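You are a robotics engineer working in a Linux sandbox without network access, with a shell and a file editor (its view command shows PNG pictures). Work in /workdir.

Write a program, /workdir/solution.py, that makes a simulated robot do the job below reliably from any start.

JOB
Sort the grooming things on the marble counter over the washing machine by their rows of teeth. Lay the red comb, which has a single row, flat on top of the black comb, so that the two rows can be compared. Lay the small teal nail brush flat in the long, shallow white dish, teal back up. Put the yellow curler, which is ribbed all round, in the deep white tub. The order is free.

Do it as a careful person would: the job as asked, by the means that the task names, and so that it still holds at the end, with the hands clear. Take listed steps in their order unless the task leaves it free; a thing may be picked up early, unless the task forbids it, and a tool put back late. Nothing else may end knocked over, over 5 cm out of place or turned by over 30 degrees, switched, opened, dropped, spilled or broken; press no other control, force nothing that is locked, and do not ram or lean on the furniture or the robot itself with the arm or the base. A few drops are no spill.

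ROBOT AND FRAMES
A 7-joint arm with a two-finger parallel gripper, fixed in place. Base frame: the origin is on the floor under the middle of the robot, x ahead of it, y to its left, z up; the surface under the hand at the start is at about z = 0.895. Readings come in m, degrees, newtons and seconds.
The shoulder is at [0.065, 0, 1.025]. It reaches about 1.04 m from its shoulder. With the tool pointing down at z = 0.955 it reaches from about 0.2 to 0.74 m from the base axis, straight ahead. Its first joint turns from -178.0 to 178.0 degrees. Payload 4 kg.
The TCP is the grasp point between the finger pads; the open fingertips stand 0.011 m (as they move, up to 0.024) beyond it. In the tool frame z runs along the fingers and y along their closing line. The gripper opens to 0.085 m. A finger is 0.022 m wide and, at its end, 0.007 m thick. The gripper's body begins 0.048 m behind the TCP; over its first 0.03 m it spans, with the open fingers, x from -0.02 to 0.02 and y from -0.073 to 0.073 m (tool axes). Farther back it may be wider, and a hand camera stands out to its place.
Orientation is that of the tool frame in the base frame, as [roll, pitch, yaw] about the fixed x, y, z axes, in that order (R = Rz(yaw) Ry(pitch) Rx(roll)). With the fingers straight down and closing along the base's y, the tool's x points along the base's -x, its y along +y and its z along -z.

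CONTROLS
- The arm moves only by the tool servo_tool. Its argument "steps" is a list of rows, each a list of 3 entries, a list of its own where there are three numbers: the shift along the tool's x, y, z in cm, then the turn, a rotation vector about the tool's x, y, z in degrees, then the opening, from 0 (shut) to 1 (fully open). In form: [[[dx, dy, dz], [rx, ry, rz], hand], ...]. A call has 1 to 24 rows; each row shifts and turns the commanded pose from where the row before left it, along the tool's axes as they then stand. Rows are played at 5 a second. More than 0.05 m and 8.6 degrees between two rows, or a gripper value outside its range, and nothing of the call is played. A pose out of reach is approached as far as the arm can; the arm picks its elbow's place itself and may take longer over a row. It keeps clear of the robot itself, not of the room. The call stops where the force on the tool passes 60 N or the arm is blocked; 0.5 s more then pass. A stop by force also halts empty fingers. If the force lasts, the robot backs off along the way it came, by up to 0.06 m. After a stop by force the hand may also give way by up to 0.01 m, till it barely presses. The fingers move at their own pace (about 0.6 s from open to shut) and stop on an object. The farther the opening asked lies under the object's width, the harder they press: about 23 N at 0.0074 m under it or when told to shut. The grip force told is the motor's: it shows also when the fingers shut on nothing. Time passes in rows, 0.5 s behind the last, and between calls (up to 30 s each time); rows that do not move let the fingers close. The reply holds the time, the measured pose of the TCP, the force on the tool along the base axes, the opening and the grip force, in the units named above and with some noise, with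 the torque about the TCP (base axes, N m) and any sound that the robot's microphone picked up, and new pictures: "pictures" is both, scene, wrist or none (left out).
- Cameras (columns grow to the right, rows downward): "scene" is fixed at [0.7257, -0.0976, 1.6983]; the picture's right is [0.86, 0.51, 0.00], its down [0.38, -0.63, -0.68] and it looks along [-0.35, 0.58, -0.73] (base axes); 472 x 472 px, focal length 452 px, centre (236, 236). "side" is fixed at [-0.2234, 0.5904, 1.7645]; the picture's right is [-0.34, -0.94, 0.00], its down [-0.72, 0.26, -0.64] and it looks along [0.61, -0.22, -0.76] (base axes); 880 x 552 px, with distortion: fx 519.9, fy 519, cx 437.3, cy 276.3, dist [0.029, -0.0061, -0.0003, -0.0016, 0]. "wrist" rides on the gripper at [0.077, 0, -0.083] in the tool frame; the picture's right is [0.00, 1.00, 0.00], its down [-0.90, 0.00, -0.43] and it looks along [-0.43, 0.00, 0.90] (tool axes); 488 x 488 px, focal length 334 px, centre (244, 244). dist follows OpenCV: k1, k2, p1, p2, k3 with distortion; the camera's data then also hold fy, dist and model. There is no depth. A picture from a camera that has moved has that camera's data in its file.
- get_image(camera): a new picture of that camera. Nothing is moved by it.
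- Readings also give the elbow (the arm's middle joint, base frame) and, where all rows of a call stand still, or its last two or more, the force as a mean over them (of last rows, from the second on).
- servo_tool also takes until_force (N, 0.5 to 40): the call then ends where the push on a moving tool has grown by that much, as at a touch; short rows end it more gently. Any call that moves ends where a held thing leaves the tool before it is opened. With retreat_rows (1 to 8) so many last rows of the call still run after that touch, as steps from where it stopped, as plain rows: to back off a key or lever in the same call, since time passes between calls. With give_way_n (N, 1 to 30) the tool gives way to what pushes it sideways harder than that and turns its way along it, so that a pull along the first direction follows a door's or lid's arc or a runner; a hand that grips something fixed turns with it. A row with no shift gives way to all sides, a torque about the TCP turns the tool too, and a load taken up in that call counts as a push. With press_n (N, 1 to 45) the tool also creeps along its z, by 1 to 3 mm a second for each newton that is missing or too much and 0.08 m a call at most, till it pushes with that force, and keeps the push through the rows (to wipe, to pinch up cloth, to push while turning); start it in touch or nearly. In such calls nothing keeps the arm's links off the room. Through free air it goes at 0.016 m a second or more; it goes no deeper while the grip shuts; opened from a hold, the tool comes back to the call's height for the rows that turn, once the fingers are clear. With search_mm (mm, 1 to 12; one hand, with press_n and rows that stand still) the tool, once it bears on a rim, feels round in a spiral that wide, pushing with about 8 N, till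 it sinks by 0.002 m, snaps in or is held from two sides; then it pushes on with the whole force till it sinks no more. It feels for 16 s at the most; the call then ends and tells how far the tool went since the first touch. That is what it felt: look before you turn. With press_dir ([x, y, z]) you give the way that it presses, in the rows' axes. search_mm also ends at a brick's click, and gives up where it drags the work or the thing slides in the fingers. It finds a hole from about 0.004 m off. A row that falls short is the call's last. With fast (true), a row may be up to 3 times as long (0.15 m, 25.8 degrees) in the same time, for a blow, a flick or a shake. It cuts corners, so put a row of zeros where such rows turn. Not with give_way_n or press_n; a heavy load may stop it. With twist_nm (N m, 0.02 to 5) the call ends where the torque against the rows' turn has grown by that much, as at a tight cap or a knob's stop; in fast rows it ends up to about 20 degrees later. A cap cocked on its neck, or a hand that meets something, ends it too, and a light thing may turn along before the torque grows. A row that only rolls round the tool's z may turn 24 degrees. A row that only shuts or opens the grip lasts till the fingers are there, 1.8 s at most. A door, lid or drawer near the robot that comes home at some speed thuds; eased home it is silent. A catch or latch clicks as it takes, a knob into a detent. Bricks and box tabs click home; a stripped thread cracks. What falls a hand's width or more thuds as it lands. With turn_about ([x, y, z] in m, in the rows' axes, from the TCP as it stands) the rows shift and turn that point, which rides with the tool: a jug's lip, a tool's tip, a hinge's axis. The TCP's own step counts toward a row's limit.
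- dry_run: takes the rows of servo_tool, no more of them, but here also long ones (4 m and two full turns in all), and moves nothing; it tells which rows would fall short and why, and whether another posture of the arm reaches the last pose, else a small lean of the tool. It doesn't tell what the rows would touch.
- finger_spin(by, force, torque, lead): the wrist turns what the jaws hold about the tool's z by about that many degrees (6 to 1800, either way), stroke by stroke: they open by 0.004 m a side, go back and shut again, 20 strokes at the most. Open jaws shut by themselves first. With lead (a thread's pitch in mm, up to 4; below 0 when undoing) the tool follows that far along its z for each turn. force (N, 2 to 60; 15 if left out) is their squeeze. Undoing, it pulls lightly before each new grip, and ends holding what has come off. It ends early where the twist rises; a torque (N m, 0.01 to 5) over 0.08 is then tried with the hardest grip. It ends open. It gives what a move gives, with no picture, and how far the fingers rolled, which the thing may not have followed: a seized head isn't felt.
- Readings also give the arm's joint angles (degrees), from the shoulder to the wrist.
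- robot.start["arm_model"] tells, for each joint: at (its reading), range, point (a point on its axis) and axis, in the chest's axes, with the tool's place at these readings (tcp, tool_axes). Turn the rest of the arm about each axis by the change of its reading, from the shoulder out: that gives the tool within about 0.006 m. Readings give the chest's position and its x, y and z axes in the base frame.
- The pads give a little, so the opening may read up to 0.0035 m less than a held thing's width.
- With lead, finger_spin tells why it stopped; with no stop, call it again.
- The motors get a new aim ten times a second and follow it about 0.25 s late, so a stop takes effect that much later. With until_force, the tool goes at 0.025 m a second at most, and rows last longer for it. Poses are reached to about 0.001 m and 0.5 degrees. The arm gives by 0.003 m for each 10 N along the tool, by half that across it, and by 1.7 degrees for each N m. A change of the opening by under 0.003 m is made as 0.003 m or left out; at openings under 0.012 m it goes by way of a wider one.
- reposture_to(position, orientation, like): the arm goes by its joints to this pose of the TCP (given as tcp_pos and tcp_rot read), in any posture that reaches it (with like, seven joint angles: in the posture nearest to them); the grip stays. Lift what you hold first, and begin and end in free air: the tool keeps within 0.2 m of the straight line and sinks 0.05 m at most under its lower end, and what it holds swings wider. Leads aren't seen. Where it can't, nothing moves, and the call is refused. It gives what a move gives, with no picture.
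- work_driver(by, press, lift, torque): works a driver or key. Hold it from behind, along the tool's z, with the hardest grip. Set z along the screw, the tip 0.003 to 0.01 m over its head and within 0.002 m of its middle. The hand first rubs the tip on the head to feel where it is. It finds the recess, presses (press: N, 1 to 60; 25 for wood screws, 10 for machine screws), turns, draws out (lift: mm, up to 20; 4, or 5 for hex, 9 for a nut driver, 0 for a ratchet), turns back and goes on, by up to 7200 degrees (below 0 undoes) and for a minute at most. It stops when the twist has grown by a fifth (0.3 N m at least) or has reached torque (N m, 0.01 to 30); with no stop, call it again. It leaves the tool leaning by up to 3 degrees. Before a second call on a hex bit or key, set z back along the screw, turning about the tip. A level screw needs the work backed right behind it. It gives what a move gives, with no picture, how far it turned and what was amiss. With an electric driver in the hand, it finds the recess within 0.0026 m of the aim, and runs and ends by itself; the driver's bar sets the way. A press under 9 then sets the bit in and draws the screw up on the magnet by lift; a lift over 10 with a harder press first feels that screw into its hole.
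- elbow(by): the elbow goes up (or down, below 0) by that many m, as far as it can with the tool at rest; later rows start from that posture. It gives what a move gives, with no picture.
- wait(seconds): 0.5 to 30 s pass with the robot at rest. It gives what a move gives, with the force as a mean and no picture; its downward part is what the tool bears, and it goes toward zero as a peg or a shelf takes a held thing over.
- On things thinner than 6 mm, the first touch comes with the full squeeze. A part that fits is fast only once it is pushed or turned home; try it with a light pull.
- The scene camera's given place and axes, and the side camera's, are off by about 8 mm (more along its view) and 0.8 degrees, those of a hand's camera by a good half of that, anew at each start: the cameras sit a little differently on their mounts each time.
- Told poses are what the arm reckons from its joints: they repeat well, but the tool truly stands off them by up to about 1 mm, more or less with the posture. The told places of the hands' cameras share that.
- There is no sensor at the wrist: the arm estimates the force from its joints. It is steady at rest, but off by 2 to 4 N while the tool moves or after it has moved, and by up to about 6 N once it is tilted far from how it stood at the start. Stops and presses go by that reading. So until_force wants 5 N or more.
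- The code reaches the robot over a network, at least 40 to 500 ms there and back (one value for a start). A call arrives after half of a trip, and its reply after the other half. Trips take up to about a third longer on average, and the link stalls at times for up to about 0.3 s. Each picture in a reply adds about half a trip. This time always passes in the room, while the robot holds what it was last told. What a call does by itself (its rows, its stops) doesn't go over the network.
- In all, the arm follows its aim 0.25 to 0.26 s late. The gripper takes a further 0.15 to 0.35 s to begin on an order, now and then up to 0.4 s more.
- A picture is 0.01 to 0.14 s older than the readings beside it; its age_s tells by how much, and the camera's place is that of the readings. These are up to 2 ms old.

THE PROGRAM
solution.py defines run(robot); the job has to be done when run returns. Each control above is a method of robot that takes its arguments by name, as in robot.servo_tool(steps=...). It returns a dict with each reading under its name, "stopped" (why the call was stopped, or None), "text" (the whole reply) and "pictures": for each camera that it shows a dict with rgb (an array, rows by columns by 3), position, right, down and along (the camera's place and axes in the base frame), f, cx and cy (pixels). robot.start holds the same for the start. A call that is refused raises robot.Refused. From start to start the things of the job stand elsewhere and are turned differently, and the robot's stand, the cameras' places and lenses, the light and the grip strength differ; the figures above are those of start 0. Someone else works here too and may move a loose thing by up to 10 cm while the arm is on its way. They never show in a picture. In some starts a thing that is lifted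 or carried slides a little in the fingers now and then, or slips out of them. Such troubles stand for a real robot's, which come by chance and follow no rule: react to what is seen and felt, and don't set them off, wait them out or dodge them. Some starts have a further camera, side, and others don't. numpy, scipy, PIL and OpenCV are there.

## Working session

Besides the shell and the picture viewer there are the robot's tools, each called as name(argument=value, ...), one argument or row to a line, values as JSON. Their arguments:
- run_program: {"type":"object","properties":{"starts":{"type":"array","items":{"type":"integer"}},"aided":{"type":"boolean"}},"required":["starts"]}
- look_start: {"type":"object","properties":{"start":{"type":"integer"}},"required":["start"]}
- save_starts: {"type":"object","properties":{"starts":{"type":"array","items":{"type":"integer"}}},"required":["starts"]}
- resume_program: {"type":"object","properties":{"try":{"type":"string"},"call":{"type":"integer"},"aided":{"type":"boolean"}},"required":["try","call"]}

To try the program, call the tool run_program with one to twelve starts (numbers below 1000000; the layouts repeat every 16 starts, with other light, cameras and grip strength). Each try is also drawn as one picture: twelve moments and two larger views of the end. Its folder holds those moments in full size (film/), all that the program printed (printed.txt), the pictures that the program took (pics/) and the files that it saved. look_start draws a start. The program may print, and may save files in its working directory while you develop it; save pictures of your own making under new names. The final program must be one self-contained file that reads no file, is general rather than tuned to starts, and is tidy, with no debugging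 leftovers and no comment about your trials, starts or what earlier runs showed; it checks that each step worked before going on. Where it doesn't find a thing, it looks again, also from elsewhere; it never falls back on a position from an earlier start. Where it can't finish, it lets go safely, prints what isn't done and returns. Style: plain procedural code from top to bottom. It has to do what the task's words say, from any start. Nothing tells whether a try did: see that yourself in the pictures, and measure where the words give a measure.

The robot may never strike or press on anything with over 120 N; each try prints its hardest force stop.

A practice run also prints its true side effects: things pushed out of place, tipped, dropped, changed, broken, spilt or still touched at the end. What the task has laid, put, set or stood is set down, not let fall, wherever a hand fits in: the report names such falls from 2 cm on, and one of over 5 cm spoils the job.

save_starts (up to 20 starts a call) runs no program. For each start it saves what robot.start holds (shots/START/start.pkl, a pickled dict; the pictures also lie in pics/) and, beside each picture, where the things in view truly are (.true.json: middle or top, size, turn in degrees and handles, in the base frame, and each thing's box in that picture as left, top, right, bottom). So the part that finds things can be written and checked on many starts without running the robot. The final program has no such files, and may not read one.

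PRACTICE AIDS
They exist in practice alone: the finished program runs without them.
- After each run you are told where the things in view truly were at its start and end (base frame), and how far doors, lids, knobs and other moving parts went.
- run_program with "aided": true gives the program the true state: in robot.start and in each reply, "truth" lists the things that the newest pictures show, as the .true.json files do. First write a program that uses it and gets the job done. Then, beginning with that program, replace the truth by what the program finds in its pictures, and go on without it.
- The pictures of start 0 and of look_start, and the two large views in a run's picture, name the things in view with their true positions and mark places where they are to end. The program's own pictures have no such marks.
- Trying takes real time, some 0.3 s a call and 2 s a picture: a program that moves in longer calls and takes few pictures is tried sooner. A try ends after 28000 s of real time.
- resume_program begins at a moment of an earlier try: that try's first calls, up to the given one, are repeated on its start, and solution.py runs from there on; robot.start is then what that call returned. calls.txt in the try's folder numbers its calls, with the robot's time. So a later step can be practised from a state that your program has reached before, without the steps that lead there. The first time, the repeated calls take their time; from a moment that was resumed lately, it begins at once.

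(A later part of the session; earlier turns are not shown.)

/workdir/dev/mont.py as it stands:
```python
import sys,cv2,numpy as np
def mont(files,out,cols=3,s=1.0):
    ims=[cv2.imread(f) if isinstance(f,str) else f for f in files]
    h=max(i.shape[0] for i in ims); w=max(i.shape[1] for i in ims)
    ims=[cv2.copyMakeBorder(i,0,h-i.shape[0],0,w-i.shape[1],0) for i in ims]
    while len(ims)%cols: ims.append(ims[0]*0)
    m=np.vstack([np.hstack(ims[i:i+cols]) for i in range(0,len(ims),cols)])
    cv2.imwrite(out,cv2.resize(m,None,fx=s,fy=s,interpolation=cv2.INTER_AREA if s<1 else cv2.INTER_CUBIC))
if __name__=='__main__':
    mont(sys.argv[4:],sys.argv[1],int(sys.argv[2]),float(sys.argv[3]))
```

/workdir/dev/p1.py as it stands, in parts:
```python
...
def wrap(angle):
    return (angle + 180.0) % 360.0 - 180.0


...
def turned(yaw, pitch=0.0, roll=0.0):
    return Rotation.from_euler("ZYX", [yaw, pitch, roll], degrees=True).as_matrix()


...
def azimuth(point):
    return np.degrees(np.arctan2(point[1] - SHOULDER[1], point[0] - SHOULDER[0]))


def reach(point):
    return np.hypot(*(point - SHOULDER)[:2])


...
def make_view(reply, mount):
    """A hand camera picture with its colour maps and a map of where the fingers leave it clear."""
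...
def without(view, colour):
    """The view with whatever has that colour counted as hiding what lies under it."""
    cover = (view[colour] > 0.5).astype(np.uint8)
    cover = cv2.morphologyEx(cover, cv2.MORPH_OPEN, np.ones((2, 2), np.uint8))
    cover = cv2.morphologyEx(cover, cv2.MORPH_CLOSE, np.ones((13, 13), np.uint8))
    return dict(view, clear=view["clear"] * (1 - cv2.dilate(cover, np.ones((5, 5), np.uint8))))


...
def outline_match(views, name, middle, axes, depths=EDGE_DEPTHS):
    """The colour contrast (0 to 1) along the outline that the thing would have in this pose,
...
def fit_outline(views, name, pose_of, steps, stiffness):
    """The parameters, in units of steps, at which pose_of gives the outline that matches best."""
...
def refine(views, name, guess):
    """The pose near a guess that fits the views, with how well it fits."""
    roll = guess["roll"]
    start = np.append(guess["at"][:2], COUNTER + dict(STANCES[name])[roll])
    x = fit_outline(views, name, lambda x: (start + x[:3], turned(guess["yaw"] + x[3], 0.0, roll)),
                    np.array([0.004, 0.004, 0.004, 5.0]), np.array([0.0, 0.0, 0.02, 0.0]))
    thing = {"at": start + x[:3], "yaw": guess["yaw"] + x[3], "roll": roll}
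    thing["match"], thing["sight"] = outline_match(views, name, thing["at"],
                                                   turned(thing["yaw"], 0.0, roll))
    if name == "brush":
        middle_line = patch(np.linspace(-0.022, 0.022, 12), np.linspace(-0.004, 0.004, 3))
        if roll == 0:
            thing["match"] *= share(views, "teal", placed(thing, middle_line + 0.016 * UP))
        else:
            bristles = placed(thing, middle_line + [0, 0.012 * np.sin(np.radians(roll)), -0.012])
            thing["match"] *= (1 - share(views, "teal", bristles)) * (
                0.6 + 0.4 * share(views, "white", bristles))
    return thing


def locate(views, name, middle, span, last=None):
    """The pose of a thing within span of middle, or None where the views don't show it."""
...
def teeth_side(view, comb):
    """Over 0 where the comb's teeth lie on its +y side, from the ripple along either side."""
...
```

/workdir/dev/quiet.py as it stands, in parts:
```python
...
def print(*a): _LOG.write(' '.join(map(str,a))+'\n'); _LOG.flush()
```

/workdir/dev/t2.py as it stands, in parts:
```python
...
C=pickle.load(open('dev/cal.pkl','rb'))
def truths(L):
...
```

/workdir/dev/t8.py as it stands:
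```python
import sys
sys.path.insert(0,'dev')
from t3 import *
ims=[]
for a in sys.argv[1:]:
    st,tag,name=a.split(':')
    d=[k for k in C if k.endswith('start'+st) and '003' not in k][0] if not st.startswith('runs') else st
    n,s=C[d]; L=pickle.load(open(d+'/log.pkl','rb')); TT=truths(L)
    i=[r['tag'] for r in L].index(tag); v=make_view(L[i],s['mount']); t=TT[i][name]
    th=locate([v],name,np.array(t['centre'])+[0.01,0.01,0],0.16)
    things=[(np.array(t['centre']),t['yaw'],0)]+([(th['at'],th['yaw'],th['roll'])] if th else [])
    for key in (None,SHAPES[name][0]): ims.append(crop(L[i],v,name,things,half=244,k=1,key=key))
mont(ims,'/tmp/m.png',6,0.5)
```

```bash
cd /workdir; cat > dev/t9.py <<'E'
import sys
sys.path.insert(0,'dev')
from t2 import *
import p1
d='runs/007_start29'; n,s=C[d]; L=pickle.load(open(d+'/log.pkl','rb')); TT=truths(L)
for i,r in enumerate(L):
    if r['tag'][:5] in('clyin','cstan','bstat'):
        name='curler' if r['tag'][0]=='c' else 'brush'; t=TT[i][name]
        th=locate([make_view(r,s['mount'])],name,np.array(t['centre'])+[0.01,0.01,0],0.16)
        best={}
        for f in p1.FITS: best[f['roll']]=max(best.get(f['roll'],0),round(float(f['match']),2))
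        print(r['tag'],np.round((th['at']-t['centre'])*1000,1),round(th['yaw']),t['yaw'],t['tilt'],th['roll'],best)
print('teeth')
for d,(n,s) in C.items():
    L=pickle.load(open(d+'/log.pkl','rb')); TT=truths(L); out=[]
    for i,r in enumerate(L):
        if d[-2:] in('22','24','25') and r.get('tag') in('before tub',): break
        if i==0 or '007' in d: continue
        for name in ('red comb','black comb'):
            if name not in TT[i]: continue
            t=TT[i][name]; v=make_view(r,s['mount']); c=np.array(t['centre'])
            if np.linalg.norm(c-v['origin'])>0.36 or r['finger_gap']<0.04 or r.get('tag') in ('released','left comb'): continue
            if name=='black comb': v=without(v,'red')
            if outline_match([v],name,c,turned(t['yaw']))[1]<0.7: continue
            th=refine([v],name,dict(at=c,yaw=t['yaw'],roll=0))
            out.append(f"{name[0]}{np.linalg.norm(c-v['origin']):.2f}:{teeth_side(v,th):.1f}")
    print(d[5:],*out)
E
python dev/t9.py
```

```text
clying a [ 1.1 -3.1 -4.7] 35 -145.0 90 90 {0: 0.23, 90: 0.77}
clying b [ 3.8 -3.3 -4.7] 34 -145.0 90 90 {0: 0.47, 90: 0.53}
clying c [ 4.8 -4.  -4.8] 33 -145.0 90 90 {0: 0.37, 90: 0.54}
cstand a [ 1.4 -2.1 -1.6] 10 -105.0 0 0 {0: 0.62, 90: 0.31}
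cstand b [ 2.5 -1.7 -1.3] 0 -105.0 0 0 {0: 0.6, 90: 0.31}
cstand c [ 2.2 -1.5 -0.9] 1 -105.0 0 0 {0: 0.52, 90: 0.32}
bstate0 a [-0.4 -0.8 -1.9] 66 -114.0 77 -78 {0: 0.13, 78: 0.28, -78: 0.93, 180: 0.08}
bstate0 b [ 0.5 -4.7 -4.3] 66 -114.0 77 -78 {0: 0.12, 78: 0.33, -78: 0.87, 180: 0.2}
bstate0 c [-0.1 -5.5 -2.4] 66 -114.0 77 -78 {0: 0.12, 78: 0.4, -78: 0.84, 180: 0.2}
bstate1 a [ 2.8 -0.3 -0.6] 69 -111.0 180 180 {0: 0, 78: 0.33, -78: 0.42, 180: 0.51}
bstate1 b [ 0.7 -1.  -1.9] 69 -111.0 180 180 {0: 0, 78: 0.2, -78: 0.12, 180: 0.52}
bstate1 c [ 0.7 -1.2 -0.5] 69 -111.0 180 180 {0: 0, 78: 0.14, -78: 0.14, 180: 0.47}
bstate2 a [ 3.2 -1.8 -3.8] 67 -114.0 77 -78 {0: 0.29, 78: 0.29, -78: 0.83, 180: 0.11}
bstate2 b [ 1.5 -4.5 -3.5] 66 -114.0 77 -78 {0: 0.12, 78: 0.36, -78: 0.85, 180: 0.2}
bstate2 c [ 0.5 -4.4 -3.7] 66 -114.0 77 -78 {0: 0.12, 78: 0.39, -78: 0.88, 180: 0.19}
bstate3 a [ 6.1 -3.5  0.5] 65 -114.0 0 -78 {0: 0.47, 78: 0.35, -78: 0.47, 180: 0.26}
bstate3 b [ 1.1  0.2 -2.1] 66 -114.0 0 0 {0: 0.85, 78: 0, -78: 0.33, 180: 0}
bstate3 c [ 0.8 -0.3 -2.7] 66 -114.0 0 0 {0: 0.78, 78: 0.06, -78: 0.31, 180: 0.02}
teeth
003_start1 b0.25:-3.4 b0.20:-2.5 r0.21:-4.1
003_start12 r0.22:-3.7 r0.26:-3.8 b0.20:-2.8 r0.20:-4.0
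003_start15 r0.36:-4.0 b0.34:-3.3 b0.19:-2.9 r0.19:-4.2
003_start2 b0.36:-1.2 b0.22:-2.9 b0.20:-2.7 r0.20:-3.8
003_start5 r0.35:-3.8 b0.34:-3.5 b0.20:-2.9 r0.20:-4.1
003_start9 b0.19:-3.2 r0.19:-4.9
005_start0 r0.27:-2.7 r0.22:-3.1 r0.29:-2.7 r0.19:-3.3 r0.13:-3.4
006_start19 b0.30:-3.5 b0.25:-3.4 b0.21:-3.3 r0.21:-4.8 r0.16:-5.1
006_start20 b0.34:-3.4 b0.26:-2.7 r0.19:-4.1 r0.14:-4.1
006_start22 r0.36:-3.6
006_start23 b0.34:-2.4 r0.20:-4.0 b0.23:-2.9 r0.15:-4.1
006_start24 b0.32:-3.2 b0.28:-3.3
006_start25
006_start26 r0.36:-3.2 b0.26:-2.8 b0.20:-3.0 b0.16:-3.0 b0.28:-2.1 r0.20:-4.2 r0.15:-4.1
006_start27 r0.35:-3.3 b0.28:-3.2 b0.31:-3.1 r0.20:-3.6 r0.15:-4.0
006_start29 b0.33:-2.6 b0.27:-2.3 r0.20:-4.5 r0.15:-4.0
006_start30 b0.28:-2.9 b0.23:-3.5 b0.19:-3.0 b0.28:-2.6 r0.21:-4.0 r0.15:-3.9
007_start29
```

```bash
cd /workdir; python - <<'E'
s=open('dev/p1.py').read()
a=s.index('    x = fit_outline(views, name, lambda x: (start + x[:3]'); b=s.index('    thing["match"], thing["sight"]')
s=s[:a]+'''    x = fit_outline(views, name,
                    lambda x: (start + [x[0], x[1], 0.0], turned(guess["yaw"] + x[2], 0.0, roll)),
                    np.array([0.004, 0.004, 5.0]), np.zeros(3))
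    thing = {"at": start + [x[0], x[1], 0.0], "yaw": guess["yaw"] + x[2], "roll": roll}
'''+s[b:]
open('dev/p1.py','w').write(s)
E
python dev/t9.py | head -18; python dev/t7.py | grep -A2 "^curler\|^over\|^red\|^brush hover"; python dev/t8.py "runs/007_start29:bstate3 a:brush" "runs/007_start29:bstate0 b:brush" "runs/007_start29:bstate1 a:brush" "runs/007_start29:clying b:curler" "runs/007_start29:clying c:curler" "runs/007_start29:bstate1 c:brush"
```

```text
clying a [ 0.9 -1.8  0. ] 35 -145.0 90 90 {0: 0.23, 90: 0.68}
clying b [ 2.8 -0.1  0. ] 32 -145.0 90 90 {0: 0.46, 90: 0.49}
clying c [ 2.9 -0.1  0. ] 32 -145.0 90 90 {0: 0.32, 90: 0.48}
cstand a [ 1.6 -1.3  0. ] 2 -105.0 0 0 {0: 0.61, 90: 0.3}
cstand b [ 2.  -0.9  0. ] 2 -105.0 0 0 {0: 0.59, 90: 0.31}
cstand c [ 2.  -0.8  0. ] 3 -105.0 0 0 {0: 0.51, 90: 0.32}
bstate0 a [0.8 0.2 0. ] 66 -114.0 77 -78 {0: 0.13, 78: 0.28, -78: 0.9, 180: 0.08}
bstate0 b [ 1.1 -4.   0. ] 66 -114.0 77 -78 {0: 0.12, 78: 0.31, -78: 0.8, 180: 0.2}
bstate0 c [ 0.6 -4.3  0. ] 66 -114.0 77 -78 {0: 0.12, 78: 0.38, -78: 0.81, 180: 0.2}
bstate1 a [ 2.9 -0.2  0. ] 69 -111.0 180 180 {0: 0, 78: 0.31, -78: 0.41, 180: 0.5}
bstate1 b [ 1.  -0.7  0. ] 70 -111.0 180 180 {0: 0, 78: 0.2, -78: 0.12, 180: 0.49}
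bstate1 c [ 0.7 -1.2  0. ] 69 -111.0 180 180 {0: 0, 78: 0.13, -78: 0.14, 180: 0.46}
bstate2 a [ 2.8 -0.5  0. ] 67 -114.0 77 -78 {0: 0.27, 78: 0.29, -78: 0.77, 180: 0.11}
bstate2 b [ 1.9 -4.   0. ] 66 -114.0 77 -78 {0: 0.12, 78: 0.33, -78: 0.79, 180: 0.19}
bstate2 c [ 1.1 -3.9  0. ] 66 -114.0 77 -78 {0: 0.12, 78: 0.38, -78: 0.83, 180: 0.19}
bstate3 a [ 6.1 -3.7  0. ] 65 -114.0 0 -78 {0: 0.43, 78: 0.34, -78: 0.46, 180: 0.25}
bstate3 b [1.6 1.2 0. ] 66 -114.0 0 0 {0: 0.82, 78: 0, -78: 0.33, 180: 0}
bstate3 c [1.4 0.9 0. ] 66 -114.0 0 0 {0: 0.75, 78: 0.05, -78: 0.3, 180: 0.01}
curler hover 11 
 min [-2.34 -0.99  0.    0.    0.66  0.    1.    0.25] 
 max [1.41 0.84 0.   0.   0.91 0.   1.   0.34]
curler near 11 
 min [-2.16 -1.21  0.    0.    0.61  0.    1.    0.25] 
 max [1.64 0.48 0.   0.   0.86 0.   1.   0.37]
curler at 11 
 min [-1.79 -1.4   0.    0.    0.47  0.    0.96  0.22] 
 max [1.85 0.53 0.   0.   0.91 0.   1.   0.39]
over tub 8 
 min [-0.87 -2.84  0.   -0.05  0.54  0.    0.66  0.  ] 
 max [2.58 1.   0.   0.45 0.82 0.   0.8  0.  ]
--
brush hover 8 
 min [-1.97 -0.75  0.   -0.42  0.84  0.    1.    0.25] 
 max [1.63 1.38 0.   0.73 0.92 0.   1.   0.31]
--
over dish 8 
 min [-0.89 -1.19  0.   -0.37  0.66  0.    0.73  0.  ] 
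 max [1.45 1.55 0.   0.37 0.9  0.   0.77 0.  ]
--
red hover 8 
 min [-1.86 -0.61  0.   -0.32  0.74  0.    1.    0.  ] 
 max [2.45 1.2  0.   0.58 0.88 0.   1.   0.  ]
red near 8 
 min [-1.73 -0.65  0.   -0.34  0.74  0.    1.    0.  ] 
 max [1.42 1.21 0.   0.54 0.88 0.   1.   0.  ]
red grip 8 
 min [-5.04 -1.2   0.   -0.26  0.66  0.    0.71  0.  ] 
 max [1.21 0.96 0.   0.31 0.83 0.   0.8  0.  ]
```

View /tmp/m.png

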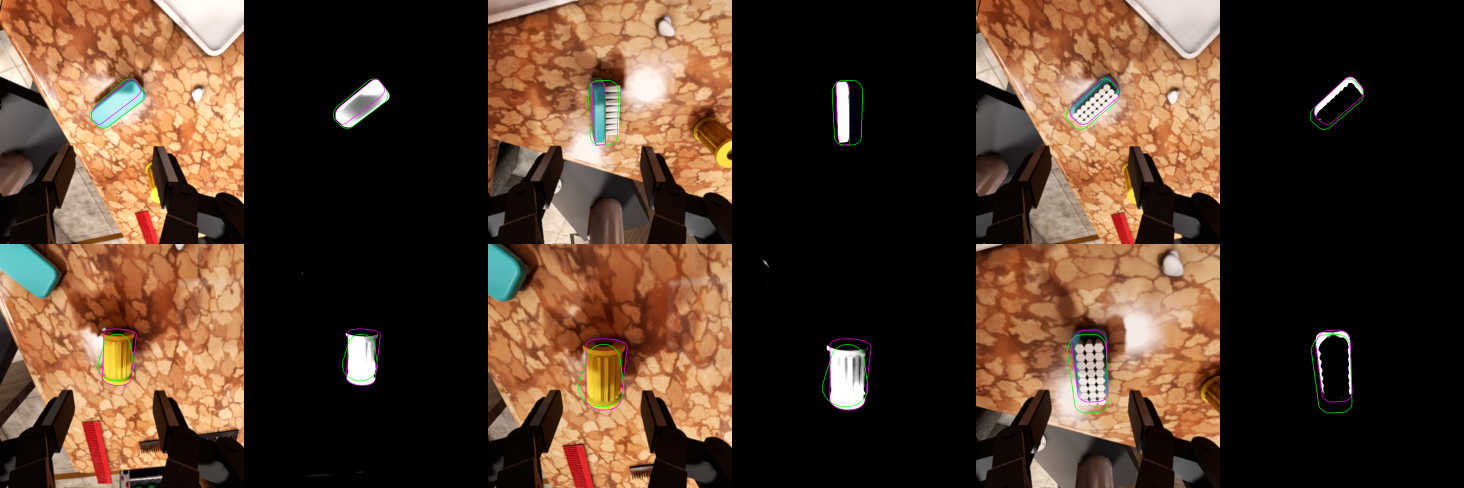

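```bash
cd /workdir; python - <<'E'
import json,glob,numpy as np,sys
sys.path.insert(0,'dev')
from p1 import *
for st in range(16):
    T={}
    for f in sorted(glob.glob(f'shots/{st}/**/*.true.json',recursive=True))+sum([glob.glob(f'shots/{st+k}/**/*.true.json',recursive=True) for k in (16,32)],[]):
        j=json.load(open(f)); j=j['things'] if isinstance(j,dict) and 'things' in j else j
        cs=[t for t in j if t['name']=='comb']
        if len(cs)==2: T['red'],T['black']=cs
        for t in j:
            if t['name']=='bench nail brush': T['brush']=t
            if t['name']=='hair curler' and t['yaw']!=-45: T['curler']=t
            if t['name']=='wax disc dish' and 'top' in t: T['dish']=dict(t,centre=t['top'])
            if t['name']=='white plastic tub' and 'top' in t: T['tub']=dict(t,centre=t['top'])
    print(st,*[f"{k} az{azimuth(np.array(T[k]['centre'])):.0f} r{reach(np.array(T[k]['centre'])):.2f}"+(f" rel{wrap(T[k]['yaw']-azimuth(np.array(T[k]['centre']))):.0f}" if k not in('curler','tub') else '')+' |' for k in ('red','black','brush','dish','curler','tub') if k in T])
E
ls runs/005_start0/film | head -20
```

```text
0 red az53 r0.49 rel67 | black az27 r0.55 rel-15 | brush az70 r0.52 rel55 | dish az79 r0.65 rel-124 | curler az39 r0.41 | tub az38 r0.80 |
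1 red az49 r0.46 rel-153 | black az35 r0.57 rel-136 | brush az67 r0.48 rel3 | dish az77 r0.64 rel-122 | curler az35 r0.46 | tub az37 r0.81 |
2 red az68 r0.32 rel37 | black az41 r0.48 rel-53 | brush az69 r0.43 rel-144 | dish az85 r0.57 rel-130 | curler az37 r0.38 | tub az37 r0.70 |
3 red az60 r0.50 rel-2 | black az44 r0.55 rel-106 | brush az75 r0.46 rel-156 | dish az77 r0.69 rel-122 | curler az35 r0.44 | tub az39 r0.85 |
4 red az59 r0.33 rel79 | black az39 r0.54 rel-17 | brush az73 r0.50 rel-90 | dish az84 r0.62 rel-129 | curler az43 r0.39 | tub az40 r0.75 |
5 red az34 r0.34 rel167 | black az23 r0.48 rel-133 | brush az83 r0.43 rel76 | dish az73 r0.58 rel82 | curler az60 r0.46 |
6 red az41 r0.37 rel-94 | black az31 r0.58 rel-100 | brush az74 r0.45 rel-105 | dish az71 r0.55 rel80 | curler az19 r0.40 | tub az31 r0.78 |
7 red az49 r0.47 rel-16 | black az37 r0.47 rel-180 | brush az66 r0.43 rel37 | dish az68 r0.57 rel67 | curler az23 r0.50 | tub az35 r0.81 |
8 red az51 r0.43 rel128 | black az32 r0.65 rel-51 | brush az67 r0.54 rel63 | dish az74 r0.67 rel-119 | curler az31 r0.46 |
9 red az61 r0.45 rel179 | black az36 r0.63 rel79 | brush az73 r0.58 rel49 | dish az67 r0.68 rel-117 | curler az48 r0.63 |
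10 red az43 r0.41 rel2 | black az35 r0.53 rel-69 | brush az79 r0.46 rel85 | dish az72 r0.57 rel-121 | curler az32 r0.45 | tub az35 r0.76 |
11 red az31 r0.36 rel107 | black az42 r0.56 rel-53 | brush az69 r0.42 rel83 | dish az65 r0.55 rel162 | curler az37 r0.42 | tub az31 r0.77 |
12 red az53 r0.42 rel-98 | black az45 r0.51 rel-49 | brush az77 r0.46 rel82 | dish az73 r0.58 rel63 | curler az49 r0.35 | tub az35 r0.81 |
13 red az15 r0.38 rel-63 | black az25 r0.53 rel22 | brush az65 r0.34 rel112 | dish az73 r0.56 rel95 | curler az46 r0.40 | tub az30 r0.70 |
14 red az55 r0.39 rel145 | black az36 r0.61 rel8 | brush az77 r0.42 rel140 | dish az83 r0.68 rel-128 | curler az43 r0.53 | tub az42 r0.80 |
15 red az53 r0.34 rel-123 | black az28 r0.53 rel-168 | brush az86 r0.43 rel-148 | dish az73 r0.54 rel-114 | curler az35 r0.42 | tub az30 r0.73 |
00_0s.png
01_6s.png
02_18s.png
03_24s.png
04_30s.png
05_45s.png
06_51s.png
07_62s.png
08_68s.png
09_74s.png
10_87s.png
11_89s.png
```

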